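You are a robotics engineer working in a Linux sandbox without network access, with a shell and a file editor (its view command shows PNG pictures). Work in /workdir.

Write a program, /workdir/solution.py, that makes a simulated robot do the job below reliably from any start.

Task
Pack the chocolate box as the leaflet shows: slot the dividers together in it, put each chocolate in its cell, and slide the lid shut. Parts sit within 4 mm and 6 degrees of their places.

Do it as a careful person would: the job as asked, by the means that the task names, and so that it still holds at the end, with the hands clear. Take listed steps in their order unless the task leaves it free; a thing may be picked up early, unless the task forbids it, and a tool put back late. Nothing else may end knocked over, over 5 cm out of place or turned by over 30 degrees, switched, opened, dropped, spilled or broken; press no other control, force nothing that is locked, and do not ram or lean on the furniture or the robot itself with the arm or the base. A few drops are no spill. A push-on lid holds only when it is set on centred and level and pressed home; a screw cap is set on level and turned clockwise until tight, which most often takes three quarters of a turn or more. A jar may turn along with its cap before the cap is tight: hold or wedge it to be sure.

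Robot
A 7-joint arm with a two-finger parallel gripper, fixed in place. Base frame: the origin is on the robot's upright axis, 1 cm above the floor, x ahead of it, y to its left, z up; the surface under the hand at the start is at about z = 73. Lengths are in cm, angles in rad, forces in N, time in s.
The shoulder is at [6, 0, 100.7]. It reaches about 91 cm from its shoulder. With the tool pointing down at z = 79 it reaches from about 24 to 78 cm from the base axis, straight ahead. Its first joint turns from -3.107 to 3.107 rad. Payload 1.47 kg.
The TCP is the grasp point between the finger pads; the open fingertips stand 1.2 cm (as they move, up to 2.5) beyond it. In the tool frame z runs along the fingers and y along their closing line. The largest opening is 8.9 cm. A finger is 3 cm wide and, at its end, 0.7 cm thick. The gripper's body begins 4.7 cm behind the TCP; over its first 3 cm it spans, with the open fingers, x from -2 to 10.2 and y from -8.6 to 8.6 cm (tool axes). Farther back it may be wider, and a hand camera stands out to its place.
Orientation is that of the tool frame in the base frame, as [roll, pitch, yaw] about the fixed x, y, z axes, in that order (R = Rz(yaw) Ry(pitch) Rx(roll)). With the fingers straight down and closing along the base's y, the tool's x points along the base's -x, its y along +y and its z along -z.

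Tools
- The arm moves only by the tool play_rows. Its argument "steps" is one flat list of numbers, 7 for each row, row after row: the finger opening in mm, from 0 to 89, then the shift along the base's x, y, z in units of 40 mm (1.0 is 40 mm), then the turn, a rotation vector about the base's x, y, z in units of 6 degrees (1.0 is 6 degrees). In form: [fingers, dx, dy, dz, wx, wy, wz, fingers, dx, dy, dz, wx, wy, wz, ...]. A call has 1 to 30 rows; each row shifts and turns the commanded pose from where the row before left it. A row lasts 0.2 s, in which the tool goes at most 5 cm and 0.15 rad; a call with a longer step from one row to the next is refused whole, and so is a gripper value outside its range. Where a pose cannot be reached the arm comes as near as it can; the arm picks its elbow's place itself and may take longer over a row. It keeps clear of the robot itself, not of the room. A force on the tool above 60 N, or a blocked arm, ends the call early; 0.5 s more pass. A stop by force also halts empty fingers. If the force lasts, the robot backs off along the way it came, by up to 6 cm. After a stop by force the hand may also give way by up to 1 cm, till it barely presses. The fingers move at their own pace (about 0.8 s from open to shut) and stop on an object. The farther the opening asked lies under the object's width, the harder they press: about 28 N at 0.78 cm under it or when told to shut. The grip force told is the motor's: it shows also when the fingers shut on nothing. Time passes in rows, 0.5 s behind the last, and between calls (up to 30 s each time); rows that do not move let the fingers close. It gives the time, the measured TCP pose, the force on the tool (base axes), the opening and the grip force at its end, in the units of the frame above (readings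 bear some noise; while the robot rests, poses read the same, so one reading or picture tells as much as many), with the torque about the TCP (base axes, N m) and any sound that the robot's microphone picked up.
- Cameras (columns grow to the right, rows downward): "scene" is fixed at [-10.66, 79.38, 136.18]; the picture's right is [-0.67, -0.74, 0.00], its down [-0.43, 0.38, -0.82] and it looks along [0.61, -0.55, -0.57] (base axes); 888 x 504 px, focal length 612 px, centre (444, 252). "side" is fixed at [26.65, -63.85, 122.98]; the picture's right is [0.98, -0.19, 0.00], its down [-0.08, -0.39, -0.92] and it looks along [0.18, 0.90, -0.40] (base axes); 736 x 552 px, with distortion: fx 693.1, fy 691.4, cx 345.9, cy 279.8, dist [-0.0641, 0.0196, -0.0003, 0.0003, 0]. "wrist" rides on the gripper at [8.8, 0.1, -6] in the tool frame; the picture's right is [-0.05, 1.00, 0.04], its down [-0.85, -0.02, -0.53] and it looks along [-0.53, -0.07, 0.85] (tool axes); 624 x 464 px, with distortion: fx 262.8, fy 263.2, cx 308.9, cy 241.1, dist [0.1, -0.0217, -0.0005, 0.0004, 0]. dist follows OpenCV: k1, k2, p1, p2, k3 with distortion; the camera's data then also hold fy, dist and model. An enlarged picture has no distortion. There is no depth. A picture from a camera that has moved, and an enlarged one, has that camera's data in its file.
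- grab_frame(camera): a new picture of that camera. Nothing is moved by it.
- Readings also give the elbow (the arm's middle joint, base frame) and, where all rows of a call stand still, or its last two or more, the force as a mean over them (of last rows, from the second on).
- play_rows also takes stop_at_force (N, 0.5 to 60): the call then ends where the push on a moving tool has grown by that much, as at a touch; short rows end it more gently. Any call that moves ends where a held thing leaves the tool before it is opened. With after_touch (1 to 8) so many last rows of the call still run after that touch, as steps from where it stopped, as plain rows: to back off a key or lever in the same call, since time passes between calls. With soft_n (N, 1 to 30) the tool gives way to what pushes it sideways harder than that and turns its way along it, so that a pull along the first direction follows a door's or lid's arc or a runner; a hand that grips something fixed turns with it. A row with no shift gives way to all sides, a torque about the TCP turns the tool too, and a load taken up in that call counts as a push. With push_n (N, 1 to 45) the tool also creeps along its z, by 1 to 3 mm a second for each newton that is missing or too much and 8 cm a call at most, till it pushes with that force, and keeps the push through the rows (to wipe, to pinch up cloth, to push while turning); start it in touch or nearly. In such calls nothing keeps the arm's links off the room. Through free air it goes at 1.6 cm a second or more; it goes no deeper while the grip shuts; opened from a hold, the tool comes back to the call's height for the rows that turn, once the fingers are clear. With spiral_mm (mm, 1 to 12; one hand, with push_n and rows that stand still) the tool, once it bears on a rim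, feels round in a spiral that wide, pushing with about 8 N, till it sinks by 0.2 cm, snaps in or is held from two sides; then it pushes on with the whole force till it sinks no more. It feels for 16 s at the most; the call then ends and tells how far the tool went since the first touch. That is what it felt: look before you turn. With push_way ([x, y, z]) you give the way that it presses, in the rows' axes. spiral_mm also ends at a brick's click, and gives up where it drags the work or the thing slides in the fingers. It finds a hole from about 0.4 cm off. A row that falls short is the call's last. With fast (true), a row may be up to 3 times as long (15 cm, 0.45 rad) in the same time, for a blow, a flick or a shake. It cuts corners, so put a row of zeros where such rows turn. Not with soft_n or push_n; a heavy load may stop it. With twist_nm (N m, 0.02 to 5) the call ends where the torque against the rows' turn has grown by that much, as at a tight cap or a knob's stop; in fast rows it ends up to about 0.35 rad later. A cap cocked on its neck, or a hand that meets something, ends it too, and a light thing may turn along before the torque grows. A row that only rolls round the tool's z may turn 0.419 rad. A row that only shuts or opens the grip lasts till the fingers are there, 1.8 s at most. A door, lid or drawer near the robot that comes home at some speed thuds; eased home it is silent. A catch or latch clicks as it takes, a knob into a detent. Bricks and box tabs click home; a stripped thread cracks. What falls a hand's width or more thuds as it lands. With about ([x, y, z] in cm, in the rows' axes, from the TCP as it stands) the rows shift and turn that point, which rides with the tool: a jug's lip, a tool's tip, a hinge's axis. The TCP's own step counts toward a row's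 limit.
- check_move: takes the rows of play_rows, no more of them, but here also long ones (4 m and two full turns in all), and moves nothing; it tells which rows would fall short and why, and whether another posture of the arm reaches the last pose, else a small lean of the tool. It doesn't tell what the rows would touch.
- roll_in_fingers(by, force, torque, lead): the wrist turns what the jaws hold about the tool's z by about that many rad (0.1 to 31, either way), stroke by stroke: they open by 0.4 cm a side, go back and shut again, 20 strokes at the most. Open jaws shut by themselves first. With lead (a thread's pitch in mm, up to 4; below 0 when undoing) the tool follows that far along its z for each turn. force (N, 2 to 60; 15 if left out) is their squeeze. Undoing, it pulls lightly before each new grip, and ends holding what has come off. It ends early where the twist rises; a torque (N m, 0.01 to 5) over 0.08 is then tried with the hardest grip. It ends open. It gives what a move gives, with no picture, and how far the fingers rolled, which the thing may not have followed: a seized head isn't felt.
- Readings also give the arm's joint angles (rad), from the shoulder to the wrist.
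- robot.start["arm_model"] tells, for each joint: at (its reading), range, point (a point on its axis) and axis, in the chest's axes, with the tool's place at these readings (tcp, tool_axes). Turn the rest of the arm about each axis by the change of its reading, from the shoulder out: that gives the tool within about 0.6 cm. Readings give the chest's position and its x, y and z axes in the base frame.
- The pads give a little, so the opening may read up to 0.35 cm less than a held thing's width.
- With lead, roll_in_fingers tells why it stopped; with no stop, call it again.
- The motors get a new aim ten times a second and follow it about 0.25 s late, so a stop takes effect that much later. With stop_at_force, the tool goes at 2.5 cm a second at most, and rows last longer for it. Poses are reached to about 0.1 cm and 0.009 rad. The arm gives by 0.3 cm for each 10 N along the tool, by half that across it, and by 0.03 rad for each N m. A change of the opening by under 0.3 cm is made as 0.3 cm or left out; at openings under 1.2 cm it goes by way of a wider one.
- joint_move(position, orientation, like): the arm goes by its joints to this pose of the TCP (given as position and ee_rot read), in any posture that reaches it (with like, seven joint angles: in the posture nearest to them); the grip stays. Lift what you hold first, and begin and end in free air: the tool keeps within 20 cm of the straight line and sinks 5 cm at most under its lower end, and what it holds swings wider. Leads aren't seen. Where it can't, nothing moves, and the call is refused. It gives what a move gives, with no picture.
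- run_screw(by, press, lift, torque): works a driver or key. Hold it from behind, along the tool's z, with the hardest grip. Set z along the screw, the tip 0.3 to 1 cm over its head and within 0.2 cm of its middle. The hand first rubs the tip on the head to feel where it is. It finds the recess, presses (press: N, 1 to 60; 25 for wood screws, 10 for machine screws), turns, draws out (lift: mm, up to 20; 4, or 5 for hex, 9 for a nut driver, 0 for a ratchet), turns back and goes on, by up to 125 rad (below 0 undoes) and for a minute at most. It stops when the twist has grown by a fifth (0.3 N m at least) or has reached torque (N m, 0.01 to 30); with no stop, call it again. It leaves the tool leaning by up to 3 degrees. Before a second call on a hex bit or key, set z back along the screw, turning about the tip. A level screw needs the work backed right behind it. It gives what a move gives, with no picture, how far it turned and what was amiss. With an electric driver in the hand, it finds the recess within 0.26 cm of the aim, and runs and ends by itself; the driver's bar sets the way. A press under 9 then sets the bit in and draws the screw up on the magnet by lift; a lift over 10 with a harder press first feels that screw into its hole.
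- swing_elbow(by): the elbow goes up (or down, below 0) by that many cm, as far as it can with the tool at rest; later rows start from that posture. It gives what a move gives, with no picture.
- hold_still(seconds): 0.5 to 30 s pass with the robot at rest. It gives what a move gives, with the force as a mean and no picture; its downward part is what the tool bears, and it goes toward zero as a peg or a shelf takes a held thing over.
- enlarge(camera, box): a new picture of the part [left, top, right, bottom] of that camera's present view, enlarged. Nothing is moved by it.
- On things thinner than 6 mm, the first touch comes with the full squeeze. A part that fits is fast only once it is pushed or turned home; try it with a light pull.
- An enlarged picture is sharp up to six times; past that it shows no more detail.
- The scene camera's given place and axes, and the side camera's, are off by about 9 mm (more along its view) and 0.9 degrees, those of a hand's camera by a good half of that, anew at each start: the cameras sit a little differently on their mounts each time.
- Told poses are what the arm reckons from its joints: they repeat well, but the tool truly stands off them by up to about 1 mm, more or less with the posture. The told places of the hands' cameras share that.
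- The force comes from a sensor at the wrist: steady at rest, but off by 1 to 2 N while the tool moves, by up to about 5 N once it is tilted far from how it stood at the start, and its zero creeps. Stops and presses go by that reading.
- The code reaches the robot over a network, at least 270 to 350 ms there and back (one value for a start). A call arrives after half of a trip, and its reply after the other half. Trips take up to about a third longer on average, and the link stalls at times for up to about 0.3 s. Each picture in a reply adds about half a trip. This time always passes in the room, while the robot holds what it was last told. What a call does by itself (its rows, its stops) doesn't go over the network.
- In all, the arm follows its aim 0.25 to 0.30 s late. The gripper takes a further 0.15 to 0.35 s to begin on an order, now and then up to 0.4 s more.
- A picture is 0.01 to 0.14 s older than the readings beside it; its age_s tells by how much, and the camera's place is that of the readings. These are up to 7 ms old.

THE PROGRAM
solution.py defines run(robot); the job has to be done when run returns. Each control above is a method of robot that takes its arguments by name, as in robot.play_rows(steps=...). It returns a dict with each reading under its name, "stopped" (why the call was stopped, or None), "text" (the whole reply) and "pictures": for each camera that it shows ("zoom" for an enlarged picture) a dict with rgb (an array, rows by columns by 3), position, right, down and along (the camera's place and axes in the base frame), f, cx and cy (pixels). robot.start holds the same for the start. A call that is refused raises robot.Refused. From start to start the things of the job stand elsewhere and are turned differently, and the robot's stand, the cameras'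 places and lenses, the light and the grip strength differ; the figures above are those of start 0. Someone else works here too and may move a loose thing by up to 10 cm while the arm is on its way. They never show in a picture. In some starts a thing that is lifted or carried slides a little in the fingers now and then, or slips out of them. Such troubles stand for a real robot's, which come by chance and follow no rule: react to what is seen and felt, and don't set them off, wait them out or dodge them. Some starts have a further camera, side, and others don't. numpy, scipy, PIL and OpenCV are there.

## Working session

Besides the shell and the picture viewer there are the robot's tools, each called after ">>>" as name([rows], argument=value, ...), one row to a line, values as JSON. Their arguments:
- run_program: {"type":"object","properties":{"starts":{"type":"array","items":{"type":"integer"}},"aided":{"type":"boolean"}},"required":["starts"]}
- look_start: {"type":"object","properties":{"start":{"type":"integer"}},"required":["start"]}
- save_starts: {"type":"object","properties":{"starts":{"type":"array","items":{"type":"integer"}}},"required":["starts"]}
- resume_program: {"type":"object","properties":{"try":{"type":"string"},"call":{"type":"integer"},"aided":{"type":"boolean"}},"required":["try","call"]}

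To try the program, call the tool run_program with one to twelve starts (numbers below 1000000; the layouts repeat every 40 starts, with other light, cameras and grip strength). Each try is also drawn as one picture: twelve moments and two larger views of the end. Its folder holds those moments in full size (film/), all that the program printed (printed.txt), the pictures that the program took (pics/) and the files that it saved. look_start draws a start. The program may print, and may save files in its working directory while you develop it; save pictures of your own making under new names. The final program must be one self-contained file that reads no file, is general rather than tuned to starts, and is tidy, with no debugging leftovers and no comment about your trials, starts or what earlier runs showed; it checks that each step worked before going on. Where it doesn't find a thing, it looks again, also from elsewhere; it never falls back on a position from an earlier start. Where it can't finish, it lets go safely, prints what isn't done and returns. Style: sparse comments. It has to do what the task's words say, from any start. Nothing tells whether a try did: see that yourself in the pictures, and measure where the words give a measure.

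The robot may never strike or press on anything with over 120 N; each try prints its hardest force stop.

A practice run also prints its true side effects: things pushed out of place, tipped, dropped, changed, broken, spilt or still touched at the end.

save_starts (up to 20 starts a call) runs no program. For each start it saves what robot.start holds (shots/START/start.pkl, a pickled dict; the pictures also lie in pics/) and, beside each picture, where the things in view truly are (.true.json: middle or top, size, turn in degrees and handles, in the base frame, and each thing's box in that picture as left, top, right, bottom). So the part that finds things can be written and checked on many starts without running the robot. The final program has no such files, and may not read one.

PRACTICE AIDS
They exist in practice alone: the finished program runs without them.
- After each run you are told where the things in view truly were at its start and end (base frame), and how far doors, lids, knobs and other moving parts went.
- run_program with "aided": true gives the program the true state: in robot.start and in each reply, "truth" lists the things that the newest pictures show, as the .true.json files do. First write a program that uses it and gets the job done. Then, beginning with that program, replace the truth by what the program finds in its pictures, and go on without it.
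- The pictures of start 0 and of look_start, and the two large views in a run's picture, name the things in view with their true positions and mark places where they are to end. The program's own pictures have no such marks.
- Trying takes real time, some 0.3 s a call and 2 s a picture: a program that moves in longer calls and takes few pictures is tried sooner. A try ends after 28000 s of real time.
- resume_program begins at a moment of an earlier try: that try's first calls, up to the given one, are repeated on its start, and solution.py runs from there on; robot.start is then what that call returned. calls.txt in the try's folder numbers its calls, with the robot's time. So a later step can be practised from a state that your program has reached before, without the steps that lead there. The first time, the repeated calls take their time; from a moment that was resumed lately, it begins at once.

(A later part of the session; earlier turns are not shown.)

View /workdir/viz/m.png

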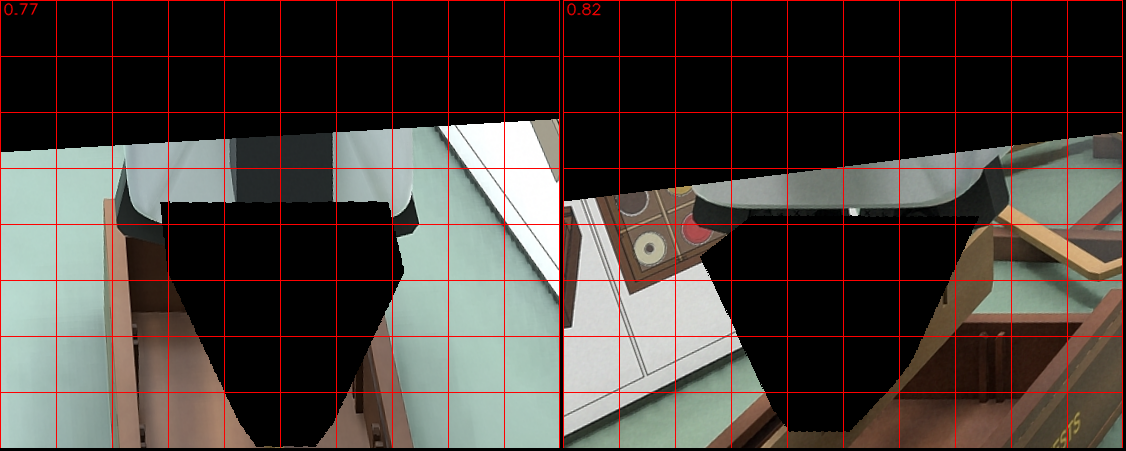

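```bash
cd /workdir && wc -l src/*.py && cat build.sh && cat src/a_base.py src/a_debug.py src/b_arm.py
```

```text
  147 src/a_base.py
   18 src/a_debug.py
  211 src/b_arm.py
  218 src/c_view.py
   69 src/c_w.py
   25 src/d_kit.py
   61 src/e_leaflet.py
   75 src/f_box.py
  108 src/g_dividers.py
   80 src/h_sweets.py
  194 src/j_job.py
  667 src/k_steps.py
 1873 total
cd /workdir; cat src/[a-y]_*.py "$@" > solution.py; python -m py_compile solution.py && wc -l solution.py
"""Packs the chocolate box: dividers, chocolates as the leaflet's chart shows, then the lid."""
import copy
import itertools
import math
from contextlib import suppress

import cv2
import numpy as np
from scipy import ndimage
from scipy.spatial.transform import Rotation

X, Y, Z = np.eye(3)
DEG = math.pi / 180


class Trouble(Exception):
    """A step that did not work."""


# ---------------------------------------------------------------- geometry

def vec(*values):
    return np.array(values, float)


def unit(v):
    return v / (np.linalg.norm(v, axis=-1, keepdims=True) + 1e-12)


def norm(v):
    return float(np.linalg.norm(v))


def flat(v):
    return v * vec(1, 1, 0)


def wrap(angle, period=2 * math.pi):
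    return (angle + period / 2) % period - period / 2


def heading(v):
    return math.atan2(v[1], v[0])


def toward(angle):
    return np.stack([np.cos(angle), np.sin(angle), np.zeros_like(angle)], -1)


def turn(rotvec):
    return cv2.Rodrigues(np.asarray(rotvec, float))[0]


def turn_of(matrix):
    return Rotation.from_matrix(matrix).as_rotvec()


def turn_between(a, b):
    axis = np.cross(a, b)
    return unit(axis) * math.atan2(norm(axis), a @ b)


def lattice(xs, ys, zs=(0,)):
    return np.array(list(itertools.product(xs, ys, zs)), float)


def ring(centre, radius, count=16):
    return centre + radius * toward(np.arange(count) * 2 * math.pi / count)


class Pose:
    """A rigid placement; `a @ b` chains placements and `a(points)` maps points."""

    def __init__(self, p=(0, 0, 0), R=np.eye(3)):
        self.p, self.R = np.array(p, float), np.array(R, float)
        self.x, self.y, self.z = self.R.T

    def __matmul__(self, other):
        return Pose(self(other.p), self.R @ other.R)

    def __call__(self, points):
        return np.asarray(points, float) @ self.R.T + self.p

    def inv(self):
        return Pose(-self.p @ self.R, self.R.T)

    def moved(self, shift):
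        return Pose(self.p + shift, self.R)

    def nudged(self, six):
        return self @ Pose(six[:3], turn(six[3:6]))

    def reversed(self):
        return self @ level((0, 0, 0), math.pi)

    def gap(self, other):
        return norm(self.p - other.p), norm(turn_of(self.R @ other.R.T))

    def blend(self, other, share):
        return Pose(self.p + share * (other.p - self.p),
                    turn(share * turn_of(other.R @ self.R.T)) @ self.R)

    @property
    def yaw(self):
        return heading(self.x)

    @property
    def tilt(self):
        return math.acos(min(1.0, abs(self.z[2])))


def level(p, yaw):
    return Pose(p, turn(Z * yaw))


def pointing_down(yaw):
    return turn(Z * yaw) @ np.diag([1.0, -1.0, -1.0])


class Outline:
    """Points on a thing's edges, each with a stretch of edge and the way into the thing."""

    def __init__(self, points, along, inward, layer="wood"):
        self.points, self.along, self.inward, self.layer = points, along, inward, layer

    @classmethod
    def of(cls, edges, spacing=0.6, layer="wood"):
        rows = []
        for start, end, inward in edges:
            span = np.subtract(end, start)
            count = max(2, round(norm(span) / spacing))
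            rows += [(start + span * (i + 0.5) / count, span / count, inward) for i in range(count)]
        return cls(*np.array(rows, float).transpose(1, 0, 2), layer)

    def at(self, pose, scale=1.0):
        return Outline(pose(self.points * scale), scale * self.along @ pose.R.T,
                       self.inward @ pose.R.T, self.layer)

    def part(self, keep):
        return Outline(self.points[keep], self.along[keep], self.inward[keep], self.layer)


def mirrored(edges, axis):
    flip = 1 - 2 * axis
    return edges + [tuple(flip * v for v in edge) for edge in edges]


DEBUG = 0
NOTES = []
VERBOSE = 0


def note(*items, level=1):
    def text(v):
        if isinstance(v, (np.ndarray, list, tuple)):
            return '[' + ' '.join(text(u) for u in v) + ']'
        return ('%.3f' % v if abs(v) < 0.02 else '%.2f' % v) if isinstance(v, (float, np.floating)) else str(v)
    line = ' '.join(text(v) for v in items)
    NOTES.append('#%d ' % len(CALLS) + line)
    if level <= VERBOSE:
        print(NOTES[-1])


CALLS = []
STRENGTH = []
# ---------------------------------------------------------------- the arm

WIDE, HOVER, CARRY = 8.9, 8.8, 10.5
HAND = np.array([(0, 4, 0, 2.2), (0, -4, 0, 2.2), (0, 5.5, -5.5, 3.2), (0, -5.5, -5.5, 3.2),
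                 (0, 0, -11, 6.5), (0, 0, -18, 5.5), (0, 0, -26, 7), (10, 0, -7, 3), (-6, 0, -12, 3)])
NO_LOAD = np.zeros((0, 3))


def fingertip(opening):
    """How far the fingertips stand beyond the TCP."""
    return math.sqrt(5.47 ** 2 - ((opening - 1.9) / 2) ** 2) - 2.97


def finger_room(pose, opening, points):
    """How far the points stay from the fingers."""
    x, y, z = np.moveaxis(pose.inv()(points), -1, 0)
    x, y, z = abs(x), abs(y) - opening / 2, z - fingertip(opening)
    plate = np.max([x - 1.5, y - 0.7, z], 0)
    backing = np.max([x - 0.85, y - 1.35, z + 0.75], 0)
    return np.minimum(plate, backing).min(-1)


def grips(tip, width, yaws=(0, math.pi)):
    """Tool poses that put the fingertips at this point of a part, each with the cost of its lean."""
    for yaw, lean in itertools.product(yaws, range(-35, 36, 5)):
        R = pointing_down(yaw) @ turn(Y * lean * DEG)
        yield abs(lean) / 10, Pose(tip - R[:, 2] * fingertip(width), R)


def skewed(pose, degrees):
    """The pose leant across the closing line; a light part follows the pads as it is lifted."""
    return pose @ Pose(2 * Z, turn(X * degrees * DEG)) @ Pose(-2 * Z)


class Slipped(Trouble):
    """The held thing left the fingers."""


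class Arm:
    def __init__(self, robot):
        self.robot = robot
        self.update(robot.start)
        self.shoulder = np.add(robot.start["chest position"], robot.start["arm_model"]["point"][1])
        self.asked = WIDE
        self.table = 74.0
        self.leaflet, self.load = None, NO_LOAD

    def ask(self, control, **arguments):
        try:
            self.update(getattr(self.robot, control)(**arguments))
        except self.robot.Refused as refusal:
            raise Trouble(f"the arm refused a move ({refusal})") from None

    def update(self, reply):
        self.reply, self.opening = reply, reply["opening"]
        self.pose = Pose(reply["position"], Rotation.from_euler("xyz", reply["ee_rot"]).as_matrix())

    def bearing(self, point):
        return heading(point - self.shoulder)

    def radius(self, point):
        return norm(flat(point - self.shoulder))

    def posture(self, pose):
        """With the elbow up: the wrist's distance from the shoulder, its bend and its roll."""
        flange = pose.p - 24.7 * pose.z - self.shoulder
        forearm = flat(flange)
        for _ in range(3):
            side = unit(forearm - pose.z * (forearm @ pose.z))
            wrist = flange - 7.6 * side
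            stretch = norm(wrist)
            fold = math.acos(min(1.0, (stretch ** 2 + 35.1 ** 2 - 29.8 ** 2) / (2 * 35.1 * stretch)))
            pitch = math.asin(wrist[2] / stretch) - fold - 0.222
            forearm = math.cos(pitch) * unit(flat(wrist)) + math.sin(pitch) * Z
        bend = math.asin(pose.z @ np.cross(unit(np.cross(Z, wrist)), forearm) * 0.999)
        return stretch, bend, math.atan2(side @ pose.y, side @ pose.x)

    def room(self, pose):
        """The hand's distance from the leaflet."""
        if self.leaflet is None:
            return 99.0
        frame, span = self.leaflet
        balls = np.vstack([HAND, np.pad(self.load, ((0, 0), (0, 1)))])
        centres = (pose(balls[:, :3]) - frame.p) @ frame.R
        return (np.linalg.norm(centres - np.clip(centres, *span), axis=1) - balls[:, 3]).min()

    def effort(self, *poses):
        """Zero for easy poses, growing for awkward ones, infinite for impossible ones."""
        total = 0.0
        for pose in poses:
            stretch, bend, roll = self.posture(pose)
            room, lowest = self.room(pose), (pose(HAND[2:, :3])[:, 2] - HAND[2:, 3]).min()
            if not (19 < stretch < 64 and self.radius(pose.p) > 26 and bend > 0.25
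                    and abs(roll) < 2.75 and room > -1 and lowest > self.table + 3):
                return math.inf
            total += (max(0, stretch - 60) / 4 + max(0, 24 - stretch) / 5 + 3 * max(0, 0.5 - bend)
                      + max(0, abs(roll) - 2.2) + max(0, 3 - room) ** 2)
        return total

    def play(self, poses, **options):
        """Runs through the poses and tells whether something stopped the arm."""
        for first in range(0, len(poses), 30):
            rows, before = [], self.pose
            for pose in poses[first:first + 30]:
                rows += [10 * self.asked, *(pose.p - before.p) / 4,
                         *turn_of(pose.R @ before.R.T) / (6 * DEG)]
                before = pose
            self.ask("play_rows", steps=[float(v) for v in rows], **options)
            if "left the tool" in (self.reply["stopped"] or ""):
                raise Slipped("the part slipped out of the fingers")
            if self.reply["stopped"] or self.pose.gap(before)[0] > 0.9 or self.pose.gap(before)[1] > 0.03:
                return True
        return False

    def steps(self, start, goal, pace):
        distance, angle = start.gap(goal)
        count = max(1, math.ceil(max(distance / pace, angle / min(0.11, 0.06 * pace))))
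        return [start.blend(goal, (i + 1) / count) for i in range(count)]

    def line(self, goal, pace=2.0):
        if self.play(self.steps(self.pose, goal, pace) + [goal]):
            raise Trouble("the arm was held up")

    def feel(self, goal, force=5.0, pace=0.5):
        """Moves slowly and tells whether it touched something on the way."""
        return self.play(self.steps(self.pose, goal, pace), stop_at_force=force)

    def settle(self, goal, tolerance=0.05, lever=8.0):
        """Small corrections fall in the motors' dead band, so each goes by a short detour."""
        for _ in range(6):
            shift, angle = goal.p - self.pose.p, goal.gap(self.pose)[1]
            if norm(shift * (1, 1, 0.6)) < tolerance and angle * lever < tolerance:
                return
            self.play([goal.nudged(vec(0, 0, 0, 0, 0, 0.02)).moved(0.4 * Z), goal, goal])
            tolerance *= 1.1

    def weigh(self):
        """The upward force on the resting tool."""
        self.ask("hold_still", seconds=0.8)
        return self.reply["force"][2]

    def jaws(self, opening):
        self.asked = min(max(opening, 0.0), WIDE)
        self.play([self.pose])

    def raised(self, pose, height):
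        """The pose lifted to this height over the table, and drawn in if the reach ends."""
        goal = pose.moved(max(0.0, self.table + height - pose.p[2]) * Z)
        while self.posture(goal)[0] > max(64.4, self.posture(pose)[0]):
            goal = goal.moved(-0.1 * toward(self.bearing(goal.p)))
        return goal

    def rise(self, height, pace=2.0):
        goal = self.raised(self.pose, height)
        if goal.gap(self.pose)[0] > 0.2:
            self.line(goal, pace)

    def route(self, goal, inward, upward, pace):
        """Poses to the goal by a bowed path, along which the wrist never turns through its stop."""
        def angles(pose):
            lean = turn_between(-Z, pose.z)
            own = turn(-Z * self.bearing(pose.p))
            return np.r_[own @ lean, heading(own @ turn(-lean) @ pose.x)]

        def at(share):
            p = self.pose.p + share * (goal.p - self.pose.p)
            bearing = self.bearing(p)
            bow = min(1.0, 2 * math.sin(math.pi * share))
            p = p + bow * (upward * Z - min(inward, self.radius(p) - 34) * toward(bearing))
            mixed = first + share * (last - first)
            return Pose(p, turn(Z * bearing) @ turn(mixed[:3]) @ pointing_down(mixed[3]))

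        first, last = angles(self.pose), angles(goal)
        shares = np.linspace(0, 1, 61)
        fine = [at(share) for share in shares]
        rows = np.cumsum([0] + [max(np.divide(a.gap(b), (pace, 0.03 * pace))) + 1e-9
                                for a, b in zip(fine, fine[1:])])
        count = math.ceil(rows[-1]) + 2
        speeds = np.minimum(1, np.minimum(np.arange(1, count + 1), np.arange(count, 0, -1)) / 2.5)
        return [at(share) for share in np.interp(np.cumsum(speeds) / speeds.sum(), rows / rows[-1], shares)]

    def travel(self, goal, pace=3.7):
        needed = min(2.0, self.room(self.pose), self.room(goal)) - 0.3
        for inward, upward in ((0, 0), (4, 0), (9, 0), (15, 4), (24, 8)):
            path = self.route(goal, inward, upward, pace)
            if all(self.room(pose) > needed and self.posture(pose)[0] < 64.5 for pose in path):
                break
        if self.play(path + [goal]):
            if self.reply["stopped"]:
                raise Trouble("the arm met something on its way")
            self.unwind(goal)
        self.lift_elbow(6)

    def unwind(self, goal):
        """Goes to the goal by the joints, well above the table, ending with the elbow up."""
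        note('!! unwind', self.reply['joint angles'])
        self.rise(CARRY + 7)
        high = self.raised(goal, CARRY + 7)
        self.ask("joint_move", position=high.p.tolist(),
                 orientation=Rotation.from_matrix(high.R).as_euler("xyz").tolist(),
                 like=[self.bearing(high.p), 0.3, 0, 1.6, 0, 1.2, -self.posture(high)[2]])
        self.line(goal)

    def lift_elbow(self, allowed):
        """Brings the elbow back up once it hangs this far to one side."""
        across = unit(np.cross(Z, self.pose.p - 24.7 * self.pose.z - self.shoulder))
        if abs(across @ (self.reply["elbow"] - self.shoulder)) > allowed:
            with suppress(Trouble):
                self.ask("swing_elbow", by=15)
```

```bash
cd /workdir && cat src/c_view.py src/c_w.py src/d_kit.py
```

```text
# ---------------------------------------------------------------- pictures

class View:
    """A picture together with the place of the camera that took it."""

    def __init__(self, picture, correction=Pose()):
        self.rgb = picture["rgb"]
        u, _, vt = np.linalg.svd(np.c_[picture["right"], picture["down"], picture["along"]])
        self.pose = Pose(picture["position"], u @ vt) @ correction
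        self.focal = vec(picture["f"], picture.get("fy", picture["f"]))
        self.centre = vec(picture["cx"], picture["cy"])
        self.dist = np.array(picture.get("dist", np.zeros(5)), float)
        self.size = vec(*self.rgb.shape[1::-1])
        self.colour = cv2.GaussianBlur(self.rgb.astype(np.float32), (0, 0), 0.7)
        self.wood = self.colour @ np.float32([2, -1, -0.4])
        self.tone = 20 * np.sqrt(self.colour + 4)
        self.ink = -self.colour.min(2)
        self.hidden = np.zeros(self.rgb.shape[:2], np.uint8)

    def hide(self, corners):
        """Leaves out what lies behind the convex body with these corners."""
        pixels = np.clip(self.project(corners), -9999, 9999).astype(np.int32)
        cv2.fillConvexPoly(self.hidden, cv2.convexHull(pixels), 1)

    def placed(self, pose):
        other = copy.copy(self)
        other.pose = pose
        return other

    def project(self, points):
        q = (points - self.pose.p) @ self.pose.R
        x, y = np.moveaxis(q[..., :2] / np.maximum(q[..., 2:], 0.1), -1, 0)
        k1, k2, p1, p2, k3 = self.dist
        r = np.minimum(x * x + y * y, 2.5)
        gain = 1 + r * (k1 + r * (k2 + r * k3)) + 2 * np.clip(p1 * y + p2 * x, -0.1, 0.1)
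        return np.stack([x * gain + p2 * r, y * gain + p1 * r], -1) * self.focal + self.centre

    def rays(self, pixels):
        shown = ((np.asarray(pixels, float) - self.centre) / self.focal).reshape(-1, 1, 2)
        true = cv2.undistortPoints(shown, np.eye(3), self.dist).reshape(-1, 2)
        return np.c_[true, np.ones(len(true))] @ self.pose.R.T

    def on_level(self, pixels, height):
        rays = self.rays(pixels)
        return self.pose.p + rays * (height - self.pose.p[2]) / np.minimum(rays[:, 2:], -1e-3)

    def density(self, points):
        """Pixels to the centimetre at these points."""
        return self.focal[0] / np.maximum((points - self.pose.p) @ self.pose.z, 1)

    def shows(self, points):
        pixels = self.project(points)
        return ((pixels > 1) & (pixels < self.size - 2)).all(-1)

    def read(self, layer, pixels):
        """The layer's values at these pixels; NaN where they are not in view."""
        grid = np.clip(pixels, -9, 9999).astype(np.float32).reshape(len(pixels), -1, 2)
        values = cv2.remap(layer, grid, None, cv2.INTER_LINEAR, borderValue=(np.nan,) * 4)
        values[cv2.remap(self.hidden, grid, None, cv2.INTER_NEAREST) > 0] = np.nan
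        return values.reshape(pixels.shape[:-1] + layer.shape[2:])

    def sample(self, layer, points):
        return self.read(layer, self.project(points))


class Marks:
    """The picture's edges that lie within `reach` cm of an outline's points."""

    def __init__(self, view, outline, reach):
        pixels = view.project(outline.points)
        along = (view.project(outline.points + 0.1 * outline.along) - pixels) * 10
        inward = view.project(outline.points + 0.01 * outline.inward) - pixels
        normal = unit(along[:, ::-1] * (-1, 1))
        self.normal = normal * np.where((inward * normal).sum(1) < 0, -1, 1)[:, None]
        self.density = view.density(outline.points)
        step = np.maximum(reach * self.density, 1.5) / 12
        across = np.arange(-12, 13) * step[:, None]
        half = np.clip(step, 0.8, None)[:, None]

        def profile(offsets):
            spots = (pixels[:, None, None] + offsets[..., None, None] * self.normal[:, None, None]
                     + np.linspace(-0.4, 0.4, 5)[:, None] * along[:, None, None])
            return view.read(getattr(view, outline.layer), spots).mean(2)

        rise = profile(across + half) - profile(across - half)
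        if rise.ndim == 3:
            rise = np.linalg.norm(rise, axis=2)
        self.seen = np.isfinite(rise).all(1)
        rise = np.nan_to_num(rise)
        before, here, after = rise[:, :-2], rise[:, 1:-1], rise[:, 2:]
        peaks = np.where((here >= before) & (here >= after), here, 0)
        best = np.arange(len(rise)), (peaks * (1 - 0.5 * np.linspace(-1, 1, 23) ** 2)).argmax(1)
        fine = 0.5 * (before - after)[best] / np.minimum((before + after - 2 * here)[best], -1e-6)
        self.pixels = pixels + ((best[1] - 11 + fine) * step)[:, None] * self.normal
        self.found = self.seen & (peaks[best] > 5)

    def errors(self, view, outline):
        return ((view.project(outline.points) - self.pixels) * self.normal).sum(1) / self.density


def adjust(scene, slack, reaches):
    """The numbers, each within about its slack, for which scene(numbers) best fits the edges.

    scene(numbers) lists pairs of a view and an outline."""
    slack = np.array(slack, float)
    x = np.zeros(len(slack))
    for reach in reaches:
        marks = [Marks(view, outline, reach) for view, outline in scene(x * slack)]
        found = np.concatenate([m.found for m in marks])
        noise = np.hypot(reach / 6, 0.25 / np.concatenate([m.density for m in marks]))

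        def errors(at):
            pairs = zip(marks, scene(at * slack))
            return np.concatenate([m.errors(*pair) for m, pair in pairs]) * found / noise

        start, base = x, errors(x)
        slopes = np.array([(errors(x + 1e-3 * e) - base) * 1e3 if free else 0 * base
                           for e, free in zip(np.eye(len(x)), slack)])
        for _ in range(8):
            left = base + (x - start) @ slopes
            weighted = slopes / (1 + left ** 2) / 4
            x = x - np.linalg.solve(weighted @ slopes.T + np.eye(len(x)), weighted @ left + x)
    return x * slack


def support(pairs, tolerance=0.085, reach=0.25):
    """The share of the outlines' points in view that lie on an edge."""
    hits = seen = total = 0
    for view, outline in pairs:
        marks = Marks(view, outline, reach)
        near = abs(marks.errors(view, outline)) < np.maximum(tolerance, 0.6 / marks.density)
        hits, seen = hits + (marks.found & near).sum(), seen + marks.seen.sum()
        total += len(near)
    return hits / max(seen, 0.3 * total)


def fit(outline, scale, pose, views, slack, reaches=(0.6, 0.4, 0.25, 0.15, 0.1)):
    """The pose near the given one at which the outline fits the views, and its support."""
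    def scene(x):
        placed = outline.at(pose.nudged(x), scale)
        return [(view, placed) for view in views]

    best = adjust(scene, slack, reaches)
    return pose.nudged(best), support(scene(best))


def edge_strength(view, outline, shifts):
    """For each shift of the outline, how much more the colour changes across it than along it."""
    step = max(0.06, 1 / view.density(outline.points[0]))
    points = outline.points + shifts[:, None]

    def change(way):
        return ((view.sample(view.tone, points + step * way) - view.sample(view.tone, points - step * way)) ** 2).sum(2)

    across, along = change(outline.inward), change(unit(outline.along))
    share = (across - along) / (across + along + 40)
    return np.nansum(share, 1) / np.maximum(np.isfinite(share).sum(1), len(outline.points) / 2)


def strongest(fits):
    return max(fits, key=lambda found: found[-1])


class Plan:
    """A level square grid, for looking at pictures as if from straight above."""

    def __init__(self, centre, radius, cell):
        self.cell, self.corner = cell, flat(centre) - (radius, radius, 0)
        steps = np.arange(int(2 * radius / cell) + 1) * cell
        self.ground = self.corner + steps[None, :, None] * X + steps[:, None, None] * Y

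    def picture(self, view, layer, height):
        return view.sample(layer, self.ground + height * Z)

    def index(self, points):
        """Rows and columns of these points, kept inside the grid."""
        at = np.rint((points - self.corner)[..., 1::-1] / self.cell).astype(int)
        return tuple(np.moveaxis(np.clip(at, 0, len(self.ground) - 1), -1, 0))

    def slopes(self, views, height, soft):
        """The mean direction in which the views turn more wood-coloured."""
        total = count = 0
        for view in views:
            wood = cv2.GaussianBlur(self.picture(view, view.wood, height), (0, 0), 0.7)
            slope = np.dstack(np.gradient(wood)[::-1])
            size = np.linalg.norm(slope, axis=2, keepdims=True)
            total, count = total + np.nan_to_num(slope / (size + soft)), count + np.isfinite(size)
        return np.float32(total / np.maximum(count, 1))

    def match(self, slopes, outline):
        half = int(abs(outline.points[:, :2]).max() / self.cell) + 3
        stencil = np.zeros((2 * half + 1, 2 * half + 1, 2), np.float32)
        at = outline.points[:, :2] / self.cell + half
        for corner in itertools.product((0, 1), (0, 1)):
            cell = np.floor(at).astype(int) + corner
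            share = (1 - abs(at - cell)).prod(1, keepdims=True) / len(at)
            np.add.at(stencil, (cell[:, 1], cell[:, 0]), share * outline.inward[:, :2])
        return sum(cv2.filter2D(slopes[..., i], -1, stencil[..., i], borderType=cv2.BORDER_CONSTANT)
                   for i in (0, 1))

    def peaks(self, score, count, apart):
        top = score == ndimage.maximum_filter(score, int(2 * apart / self.cell) + 1)
        return sorted(zip(*np.nonzero(top & (score > 0))), key=lambda at: -score[at])[:count]

    def search(self, views, outline, scale, heights, yaws, count, apart=2.0, soft=8):
        """The likeliest level poses of an outline whose origin lies at one of these heights."""
        score = np.zeros(self.ground.shape[:2], np.float32)
        choice = np.zeros(score.shape + (2,))
        for height in heights:
            slopes = self.slopes(views, height + scale * np.median(outline.points[:, 2]), soft)
            for yaw in yaws:
                match = self.match(slopes, outline.at(level((0, 0, 0), yaw), scale))
                choice[match > score] = height, yaw
                score = np.maximum(score, match)
        return [level(self.ground[at] + choice[at][0] * Z, choice[at][1])
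                for at in self.peaks(score, count, apart)]


class Eyes:
    """The cameras, with the corrections to their told places."""

    def __init__(self, arm):
        self.arm, self.robot = arm, arm.robot
        self.first = dict(self.robot.start["pictures"])
        self.correction = {name: Pose() for name in self.first}
        self.fixed = [name for name in self.first if name != "wrist"]
        self.mount = arm.pose.inv() @ View(self.first["wrist"]).pose

    def camera(self, name):
        view = View(self.first[name], self.correction[name])
        return view.placed(self.arm.pose @ self.mount @ self.correction[name]) if name == "wrist" else view

    def picture(self, points, name):
        if points is not None:
            camera = self.camera(name)
            pixels = np.clip(camera.project(np.array(points)), 0, camera.size)
            share = max((np.ptp(pixels, axis=0) / camera.size).max(), 1 / 6)
            if share < 0.85:
                span = share * camera.size
                corner = np.clip((pixels.min(0) + pixels.max(0) - span) / 2, 0, camera.size - span)
                box = [int(v) for v in (*corner, *corner + span)]
                return self.robot.enlarge(camera=name, box=box)["pictures"]["zoom"]
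        return self.robot.grab_frame(camera=name)["pictures"][name]

    def look(self, points=None, name="wrist"):
        """A new view, enlarged on the points where that gains detail."""
        view = View(self.picture(points, name), self.correction[name])
        half, tip = self.arm.opening / 2, fingertip(self.arm.opening)
        finger = np.vstack([lattice((-1.6, 1.6), (half - 0.12, half + thick), (tip - back,))
                            for thick, back in ((0.9, -0.1), (1.5, 0.7), (4.0, 6.0))])
        for side in (1, -1):
            view.hide(self.arm.pose(finger * (1, side, 1)))
        return view

    def stance(self, target, distance, slant=0 * Z, yaw=None, off=18 * DEG):
        """A tool pose from which the wrist camera sees the target along about -(Z + slant)."""
        arm = self.arm
        outward = toward(arm.bearing(target))
        yaw = heading(outward) if yaw is None else yaw
        options = []
        for back, twist in itertools.product((0, 0.15, 0.3, 0.5, 0.8, 1.2, -0.3), range(-8, 9)):
            way = unit(Z + slant - back * outward)
            R = turn(turn_between(Z, way)) @ pointing_down(yaw + 0.35 * twist) @ turn(Y * off)
            pose = Pose(target + distance * way - R @ self.mount.p, R)
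            pose = pose.moved(way * max(0.0, arm.table + 11 - pose.p[2]) / way[2])
            options.append((arm.effort(pose) + 4 * abs(back) + 0.3 * abs(twist), pose))
        return cheapest(options, "no place to look from")

    def look_from(self, points, distance, slant=0 * Z, yaw=None, off=18 * DEG):
        self.arm.rise(CARRY)
        self.arm.travel(self.stance(np.mean(points, 0), distance, slant, yaw, off))
        return self.look(points)

    def look_twice(self, spot, radius, distance=27, across=None):
        """Two views of a spot from either side, which together show heights."""
        across = toward(self.arm.bearing(spot) + math.pi / 2) if across is None else across
        nearer = math.copysign(0.3, across @ (self.arm.pose.p - spot))
        return [self.look_from(ring(spot, radius), distance, slant * across) for slant in (nearer, -nearer)]


def cheapest(options, complaint):
    cost, choice = min(options, key=lambda option: option[0], default=(math.inf, None))
    if math.isinf(cost):
        raise Trouble(complaint)
    return choice


# ---------------------------------------------------------------- the kit
# Sizes are those of a kit at scale 1. The box's x points to its open end, the lid's to its handle.

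BOX_HALF, BOX_WALL, BOX_FLOOR, BOX_TOP, GROOVE = vec(9.8, 5.35, 0), 0.75, 0.5, 4.7, 3.7
CELLS = [vec(x, y, BOX_FLOOR) for y in (2.375, -2.375) for x in (6.9, 2.3, -2.3, -6.9)]
SLOTS = 4.6, 0.0, -4.6
LONG, SHORT, DIVIDER_THICK, DIVIDER_HIGH = 17.85, 8.9, 0.3, 2.8
LID_HALF, LID_THICK = vec(9.375, 4.89, 0), 0.4
HANDLE, HANDLE_HALF = vec(8.68, 0, 1.6), vec(0.6, 2.5, 0)

BOX_RIM = Outline.of(mirrored([
    (vec(-9.8, 5.35, 4.7), vec(9.8, 5.35, 4.7), -Y), (vec(-9.05, 4.6, 4.7), vec(8.8, 4.6, 4.7), Y),
    (vec(-9.8, 0, 4.7), vec(-9.8, 5.35, 4.7), X), (vec(-9.05, 0, 4.7), vec(-9.05, 4.6, 4.7), -X),
    (vec(9.8, 0, 3.7), vec(9.8, 3.9, 3.7), -X), (vec(9.05, 0.6, 3.7), vec(9.05, 3.9, 3.7), X),
    (vec(9.8, 4.7, 4.7), vec(9.8, 5.25, 4.7), -X)], Y))
BOX_SIDES = Outline.of(mirrored([(vec(-9.8, 5.35, 4.7), vec(9.8, 5.35, 4.7), -Y)]
                                + 6 * mirrored([(vec(9.8, 4.9, 4.7), vec(9.8, 5.25, 4.7), -X)], X), Y))
LID_FRAME = Outline.of(mirrored([
    (vec(-8.7, 4.89, 0), vec(9.3, 4.89, 0), -Y), (vec(-8.5, 3.99, 0), vec(7.8, 3.99, 0), Y),
    (vec(9.375, 3.3, 0), vec(9.375, 4.89, 0), -X), (vec(7.975, 3.2, 0), vec(7.975, 3.9, 0), X),
    (vec(-9.375, 0, -0.08), vec(-9.375, 4.5, -0.08), X), (vec(-8.625, 0, 0), vec(-8.625, 3.9, 0), -X)], Y))
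LID_ENDS = LID_FRAME.part(LID_FRAME.inward[:, 0] != 0)
LID_WINDOW = [LID_FRAME.part((LID_FRAME.inward @ way > 0) & (LID_FRAME.points @ way > 0)) for way in (X, -X, Y, -Y)]
```

```bash
cd /workdir && cat src/e_leaflet.py src/f_box.py src/g_dividers.py src/h_sweets.py
```

```text
# ---------------------------------------------------------------- the leaflet
# Its frame lies in the middle of the chart, the picture of the packed box from above.

SHEET = Pose((0, 0, 0), turn(X * 60 * DEG))
SHEET_SPAN = np.array([(-37.8, -6.6, -8), (6.2, 25.4, 0)])
CHART_HEIGHT, CHART_SCALE = 5.7, 0.49
CHART = Outline.of(mirrored([(vec(-4.8, 2.62, 0), vec(4.8, 2.62, 0), -Y)], Y)
                   + mirrored([(vec(4.8, -2.62, 0), vec(4.8, 2.62, 0), -X)], X), 0.5, "ink")


def chart_guesses(view, table, shoulder):
    """Poses and sizes at which the view shows a dark oblong on white paper, the likeliest first."""
    dark = np.vstack([lattice((-4.3, -2.2, 0, 2.2, 4.3), (-2.1, 0, 2.1)), lattice((-12, -9), (-0.8,))])
    paper = np.vstack([lattice((-4, -2, 0, 2, 4), (-3.4, 3.4)), lattice((5.6,), (-2, 0, 2)),
                       lattice((-13, -10, -7), (-4, 6.5))])
    spots = Plan(shoulder, 115, 0.6).ground.reshape(-1, 3) + (table + CHART_HEIGHT) * Z
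    spots = spots[view.shows(spots)]
    column, row = view.project(spots).astype(int).T
    light = -cv2.blur(view.ink, (5, 5))
    contrast = light - ndimage.grey_closing(light, int(view.size[0] / 14))
    spots = spots[np.argsort(contrast[row, column])[:12000]]
    facing = heading(view.on_level([view.centre], table)[0] - shoulder) - math.pi / 2
    guesses = []
    for yaw, size in itertools.product(facing + np.arange(-70, 71, 10) * DEG, (0.78, 0.9, 1.02)):
        sheet = level((0, 0, 0), yaw) @ SHEET
        inside, outside = (-view.sample(view.ink, spots[:, None] + sheet(size * p)) for p in (dark, paper))
        score = np.nan_to_num((outside.mean(1) - outside.std(1) - inside.mean(1) - inside.std(1))
                              / (outside.mean(1) + 40))
        guesses += [(score[i], sheet.moved(spots[i]), size) for i in np.argsort(-score)[:20]]
    chosen = []
    for score, pose, size in sorted(guesses, key=lambda guess: -guess[0]):
        if score > 0.15 and all(norm(pose.p - other.p) > 6 for other, _ in chosen):
            chosen.append((pose, size))
    return chosen[:3]


def read_chart(view, guess, size):
    """The chart's pose, its size and the kind that it shows in each cell, or None."""
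    def placed(x):
        return Pose(guess.p + (x[0], x[1], 0), turn(Z * x[2]) @ guess.R @ turn(X * x[3])), size + x[4]

    def scene(x):
        return [(view, CHART.at(*placed(x)))]

    best = adjust(scene, (2, 2, 0.2, 0.02, 0.1), (1, 0.8, 0.6, 0.4, 0.2, 0.1))
    pose, size = placed(best)
    paper = np.median(view.sample(view.colour, pose(size * lattice(range(-4, 5), (-3.5, 3.5)))), 0)
    discs = np.array([ring(CHART_SCALE * flat(cell), 0.38) for cell in CELLS])
    colours = view.sample(view.colour, pose(size * discs)) / (paper + 1)
    if support([(view, CHART.at(pose, size))], 0.1) < 0.65 or not np.isfinite(colours).all():
        return None
    r, g, b = np.median(colours, 1).T
    traits = {"dark": b - 2 * r, "gold": g - b, "white": b, "red": r - g}
    kinds = [None] * len(CELLS)
    for kind, trait in traits.items():
        first, second, third = np.argsort(-trait)[:3]
        if trait[second] - trait[third] > 0.06:
            kinds[first] = kinds[second] = kind
    return (pose, size, kinds) if all(kinds) else None


# ---------------------------------------------------------------- finding the box and the lid

def box_in(views, table, centre, radius, scale, heave=0.0):
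    """The best fit of the box within the radius, and its support."""
    plan, fits = Plan(centre, radius + 12, 0.3), [(Pose(centre), 0)]
    for guess in plan.search(views, BOX_RIM, scale, [table], np.arange(0, 180, 3) * DEG, 4):
        fits += [fit(BOX_RIM, scale, pose, views, (1, 1, heave, 0, 0, 0.1)) for pose in (guess, guess.reversed())]
    return strongest(fits)


def calibrate(views, box, scale, heave):
    """The correction to the wrist camera's place under which all views agree on the box."""
    def state(x):
        return Pose().nudged(x[:6]), box.nudged(x[6:12]), scale + x[12]

    def scene(x):
        correction, pose, size = state(x)
        rim = BOX_RIM.at(pose, size)
        return [(view.placed(view.pose @ correction), rim) for view in views]

    best = adjust(scene, (0.5, 0.5, 0.5, 0.01, 0.01, 0.01, 1, 1, heave, 0.002, 0.002, 0.05, 0.04),
                  (1.2, 1, 0.8, 0.6, 0.4, 0.3, 0.2, 0.15, 0.1))
    return *state(best), support(scene(best))


def aligned(view, box, scale):
    """The camera's pose under which the view agrees with the box's pose, and its support."""
    rim, fits = BOX_RIM.at(box, scale), [(view.pose, 0)]
    guesses = Plan(box.p, 17, 0.2).search([view], BOX_RIM, scale, [box.p[2]], box.yaw + vec(-1, 0, 1) * DEG, 6, 0.4)
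    for guess in [box] + guesses:
        start = view.pose.moved(box.p - guess.p)
        best = adjust(lambda x: [(view.placed(start.nudged(x)), rim)], (1, 1, 1.5, 0.016, 0.016, 0.016),
                      (0.4, 0.3, 0.2, 0.15, 0.1))
        fits.append((start.nudged(best), support([(view.placed(start.nudged(best)), rim)])))
    return strongest(fits)


def fit_lid(views, scale, lid, slack, edges=LID_FRAME):
    """Fits the lid about its handle, by the edges whose side faces the cameras do not see."""
    pivot = Pose(scale * flat(HANDLE))
    sights = [unit(lid.inv()(view.pose.p) - edges.points) for view in views]
    sharp = [edges.part((edges.inward * sight).sum(1) > -0.25 * sight[:, 2]) for sight in sights]

    def placed(x):
        return (lid @ pivot).nudged(x) @ pivot.inv()

    def scene(x):
        return [(view, outline.at(placed(x), scale)) for view, outline in zip(views, sharp)]

    best = adjust(scene, slack, (0.5, 0.35, 0.25, 0.15, 0.1))
    return placed(best), support(scene(best))


def lid_in(views, centre, radius, scale):
    """The best fit of a lid that lies round the centre, at about its height, and its support."""
    plan, fits = Plan(centre, radius + 12, 0.3), [(Pose(centre), 0)]
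    for view in views:
        for guess in plan.search([view], LID_FRAME, scale, [centre[2]], np.arange(0, 180, 3) * DEG, 4):
            for pose in (guess, guess.reversed()):
                pose, score = fit(LID_FRAME, scale, pose, views, (1, 1, 1, 0.15, 0.1, 0.1),
                                  (1.2, 1, 0.8, 0.6, 0.4, 0.25, 0.15, 0.1))
                fits.append((pose, score * has_handle(views, pose, scale)))
    return strongest(fits)


def has_handle(views, lid, scale):
    """Near 1 where the dark handle shows on the lighter frame at the expected end."""
    def red(points):
        values = np.concatenate([view.sample(view.colour, lid(scale * points))[:, 0] for view in views])
        return np.median(values[np.isfinite(values)]) if np.isfinite(values).any() else math.nan

    handle, frame = HANDLE + lattice((-0.3, 0.3), range(-2, 3)), lattice((8.8, 9.1), (-3.9, -3.4, 3.4, 3.9))
    return float(np.clip(np.nan_to_num(1 - red(handle) / (red(frame) + 1)) / 0.12, 0, 1))


# ---------------------------------------------------------------- finding dividers
# A divider's frame lies in the middle of its top edge, with x along it and z up.

def divider_top(length, sides=True, ends=True):
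    if length == LONG:
        stops = sorted([-LONG / 2, LONG / 2] + [x + side for x in SLOTS for side in (-0.28, 0.28)])
    else:
        stops = [0.08 - SHORT / 2, SHORT / 2 - 0.08]
    edges, half = [], DIVIDER_THICK / 2
    for start, end in zip(stops[::2], stops[1::2]):
        if sides:
            edges += [(vec(start + 0.1, half, 0), vec(end - 0.1, half, 0), -Y)]
        if ends:
            edges += [(vec(x, 0, 0), vec(x, 0.1, 0), way) for x, way in ((start, X), (end, -X))]
    return Outline.of(mirrored(edges, Y), 0.4)


def divider_silhouette(length, scale, pose, view):
    half, axes = scale * vec(length, DIVIDER_THICK, DIVIDER_HIGH) / 2, np.eye(3)
    middle = pose.moved(-half[2] * pose.z)
    eye, edges = middle.inv()(view.pose.p), []
    for front, back in itertools.product([*axes, *-axes], repeat=2):
        if front @ back == 0 and front @ eye > abs(front) @ half and back @ eye <= abs(back) @ half:
            spot, along = (front + back) * half, np.cross(front, back)
            inward, reach = unit(np.cross(along, spot - eye)), along * np.maximum(half - 0.25, 0.1)
            edges.append((spot - reach, spot + reach, inward))
    return Outline.of(edges, 0.35, "tone").at(middle)


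def fit_divider(views, length, scale, pose):
    """A standing divider's pose and support."""
    slack = 0.2, 0.2, 0.3, 0, 0.05, 0.03
    pose, _ = fit(divider_top(length, ends=False), scale, pose, views, slack, (0.25, 0.2, 0.15))
    pose, ends = fit(divider_top(length, sides=False), scale, pose, views, (1, 0, 0, 0, 0, 0), (0.8, 0.5, 0.3))
    pose, whole = fit(divider_top(length), scale, pose, views, slack, (0.2, 0.15, 0.1))
    seen = np.any([view.shows(divider_top(length).at(pose, scale).points) for view in views], 0).mean()
    return pose, seen ** 3 * whole * (0.5 + 0.5 * ends) * min(1.0, 1.5 * shine(views, pose, length * scale))


def held_divider(close, afar, length, scale, part, pivot):
    """The pose of a divider that may have slid in its own plane or turned about the pivot."""
    def turned(degrees):
        pose = part @ Pose(pivot, turn(Y * degrees * DEG)) @ Pose(-pivot)
        shifts = lattice(np.arange(-8, 9) / 10, (0,), np.arange(-8, 5) / 10) @ pose.R.T
        strength = np.mean([edge_strength(view, divider_silhouette(length, scale, pose, view), shifts)
                            for view in afar], 0) - 0.05 * np.linalg.norm(shifts, axis=1) - abs(degrees) / 200
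        return pose.moved(shifts[strength.argmax()]), strength.max()

    def scene(x):
        pose = guess.nudged(x)
        return ([(close, divider_top(length).at(pose, scale))]
                + [(view, outline.at(pose @ guess.inv())) for view, outline in zip(afar, outlines)])

    guess = strongest([(part, 0.3)] + [turned(degrees) for degrees in np.arange(-15, 16) if afar])[0]
    outlines = [divider_silhouette(length, scale, guess, view) for view in afar]
    best = adjust(scene, (0.3, 0.1, 0.15, 0, 0.02, 0.01), (0.3, 0.2, 0.15, 0.1))
    return guess.nudged(best), support(scene(best)[:1])


def shine(views, pose, length):
    """How bright a divider's top edge is, against the brightest wood close by."""
    along = np.linspace(-0.47, 0.47, 24) * length
    shares = []
    for view in views:
        wood = view.sample(view.wood, pose(lattice(along, np.linspace(-1.5, 1.5, 21)))).reshape(24, 21)
        wood = wood[np.isfinite(wood[:, 10])]
        if len(wood) > 5:
            low, high = np.nanpercentile(wood, (10, 96))
            shares.append((np.percentile(wood[:, 10], 25) - low) / (high - low + 20))
    return min(shares, default=0.0)


def dividers_in(views, centre, radius, table, scale, lengths):
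    """Pairs of length and pose of the dividers that stand within the radius."""
    plan, found = Plan(centre, radius, 0.12), []
    heights = table + scale * (DIVIDER_HIGH + vec(0, 0.6, 1.5))

    def taken(pose):
        return any((abs(other.inv()(pose.p)) < (size * scale / 2 + 2, 0.3, 9)).all() for size, other in found)

    for length in sorted(set(lengths), reverse=True):
        yaws = np.arange(0, 180, 27 / length) * DEG
        fits = []
        for guess in plan.search(views, divider_top(length), scale, heights, yaws, 60, 0.3):
            if not taken(guess) and len(fits) < 6 * lengths.count(length) + 4:
                fits.append(fit_divider(views, length, scale, guess))
        for pose, score in sorted(fits, key=lambda pair: -pair[1]):
            wanted = sum(size == length for size, _ in found) < lengths.count(length)
            if DEBUG and not taken(pose): print('%.2f'%score,end='* ' if wanted and score>.5 else ' ')
            if wanted and score > 0.45 and not taken(pose):
                found.append((length, pose))
    return found


def clutter(views, centre, table, known):
    """Places with many wooden edges, apart from the known ones, the busiest first."""
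    plan, busy = Plan(centre, 65, 0.25), 0
    for view in views:
        r, g, _ = np.moveaxis(view.colour, 2, 0)
        warmth = (r - g) / (r + g + 20)
        edges = np.hypot(*np.gradient(view.wood))
        layer = np.float32((warmth > np.median(warmth) + 0.05) * edges / (edges + 10))
        busy = np.maximum(busy, cv2.GaussianBlur(np.nan_to_num(plan.picture(view, layer, table + 2)), (0, 0), 12))
    for point, radius in known:
        busy[np.linalg.norm(plan.ground - flat(point), axis=2) < radius] = 0
    return [plan.ground[at] + (table + 3) * Z for at in plan.peaks(busy, 4, 12)]


# ---------------------------------------------------------------- finding chocolates
# A chocolate's frame lies in the middle of its foot. Profiles list radius and height.

PLATTER = 0.6
CUP = [(1.2, 0), (1.46, 1.1)]
PROFILES = {"dark": [(1.4, 1.55), (1.25, 2.0), (0.9, 2.35), (0.4, 2.56)],
            "gold": [(1.4, 1.75), (0.1, 2.9)],
            "white": [(1.4, 1.8), (1.25, 2.05)],
            "red": [(1.4, 1.85), (1.05, 2.3)]}
GRIP_HEIGHTS = {"dark": 1.3, "gold": 1.38, "white": 1.5, "red": 1.48}


def silhouette(kind, scale, pose, view):
    radii, heights = scale * np.array(CUP + PROFILES[kind]).T
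    sight = unit(pose(1.3 * Z) - view.pose.p)
    across = unit(np.cross(sight, view.pose.y))
    outward = ring(0, 1, 28)[:, :2] @ (across, np.cross(sight, across))
    rise = outward @ pose.z
    sideways = outward - rise[:, None] * pose.z
    widest = (np.linalg.norm(sideways, axis=1)[:, None] * radii + rise[:, None] * heights).argmax(1)
    points = pose.p + radii[widest, None] * unit(sideways) + heights[widest, None] * pose.z
    return Outline(points, 0.25 * np.cross(outward, sight), -outward, "tone")


def kind_at(views, pose, scale):
    """The kind of chocolate whose colour the views show at this place, if any."""
    spots = np.vstack([pose(scale * ring(1.85 * Z, radius)) for radius in (0.6, 0.85, 1.1, 1.2)])
    colours = np.vstack([view.sample(view.colour, spots) for view in views])
    r, g, b = colours = colours[np.isfinite(colours).all(1)].T
    if len(r) < 25:
        return None
    bright = colours.max(0)
    vivid, yellowness = 1 - (colours.min(0) + 5) / (bright + 5), (g - b) / np.maximum(r - b, 1)
    shares = {"red": np.mean((vivid > 0.55) & (yellowness < 0.32) & (r > 55)) / 0.2,
              "gold": np.mean((vivid > 0.5) & (yellowness > 0.42) & (r > 0.85 * g) & (g > 45)) / 0.35,
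              "white": np.mean((vivid < 0.3) & (g > 110) & (r > 0.85 * g)) / 0.6,
              "dark": np.mean((vivid < 0.7) & (bright < 125) & (r > 0.95 * b)) / 0.7}
    if DEBUG > 1: print(vec(*shares.values()))
    kind = max(shares, key=shares.get)
    return kind if shares[kind] > 1 else None


def fit_chocolate(views, kind, scale, pose, heave=0.0, reach=0.8):
    """A chocolate's pose near the given one, and its support."""
    def scene(x):
        return [(view, silhouette(kind, scale, pose.moved(x), view)) for view in views]

    steps = np.linspace(-reach, reach, 21)
    shifts = lattice(steps, steps, np.arange(-heave, heave + 0.01, 0.2))
    strength = np.mean([edge_strength(*pair, shifts) for pair in scene(0)], 0)
    pose = pose.moved(shifts[strength.argmax()])
    best = adjust(scene, (0.2, 0.2, heave / 2), (0.2, 0.15))
    if DEBUG: STRENGTH.append(strength.max())
    return pose.moved(best), support(scene(best), 0.1, 0.2) * min(1.0, strength.max() / 0.65)


def chocolates_in(views, centre, radius, scale, heave=0.0):
    """Pairs of kind and pose of the chocolates that stand round the centre, at about its height."""
    plan, grain = Plan(centre, radius + 2, 0.16), 0
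    for view in views:
        colour = cv2.GaussianBlur(plan.picture(view, view.colour, centre[2] + 1.3 * scale), (0, 0), 1.0)
        dy, dx = np.gradient(colour, axis=(0, 1))
        xx, xy, yy = (dx * dx).sum(2), (dx * dy).sum(2), (dy * dy).sum(2)
        grain = grain + np.nan_to_num(np.dstack([xx - yy, 2 * xy]) / (xx + yy + 25)[..., None])
    angles = np.arange(60) * 6 * DEG
    circle = Outline(1.45 * scale * toward(angles), None, toward(2 * angles))
    found = []
    for at in plan.peaks(plan.match(np.float32(grain), circle), 24, 1.5):
        pose = Pose(plan.ground[at] + centre[2] * Z)
        kind = kind_at(views, pose, scale)
        if kind and norm(pose.p - centre) < 1.5 * radius:
            pose, score = fit_chocolate(views, kind, scale, pose, heave)
            if DEBUG>1: print(kind,'%.2f'%score,end=' | ')
            whole = all(view.shows(ring(pose(Z), 1.5)).all() for view in views)
            new = all(norm(pose.p - other.p) > 2 for _, other in found)
            if score > 0.7 and whole and new and kind_at(views, pose, scale) == kind:
                found.append((kind, pose))
    return found
```

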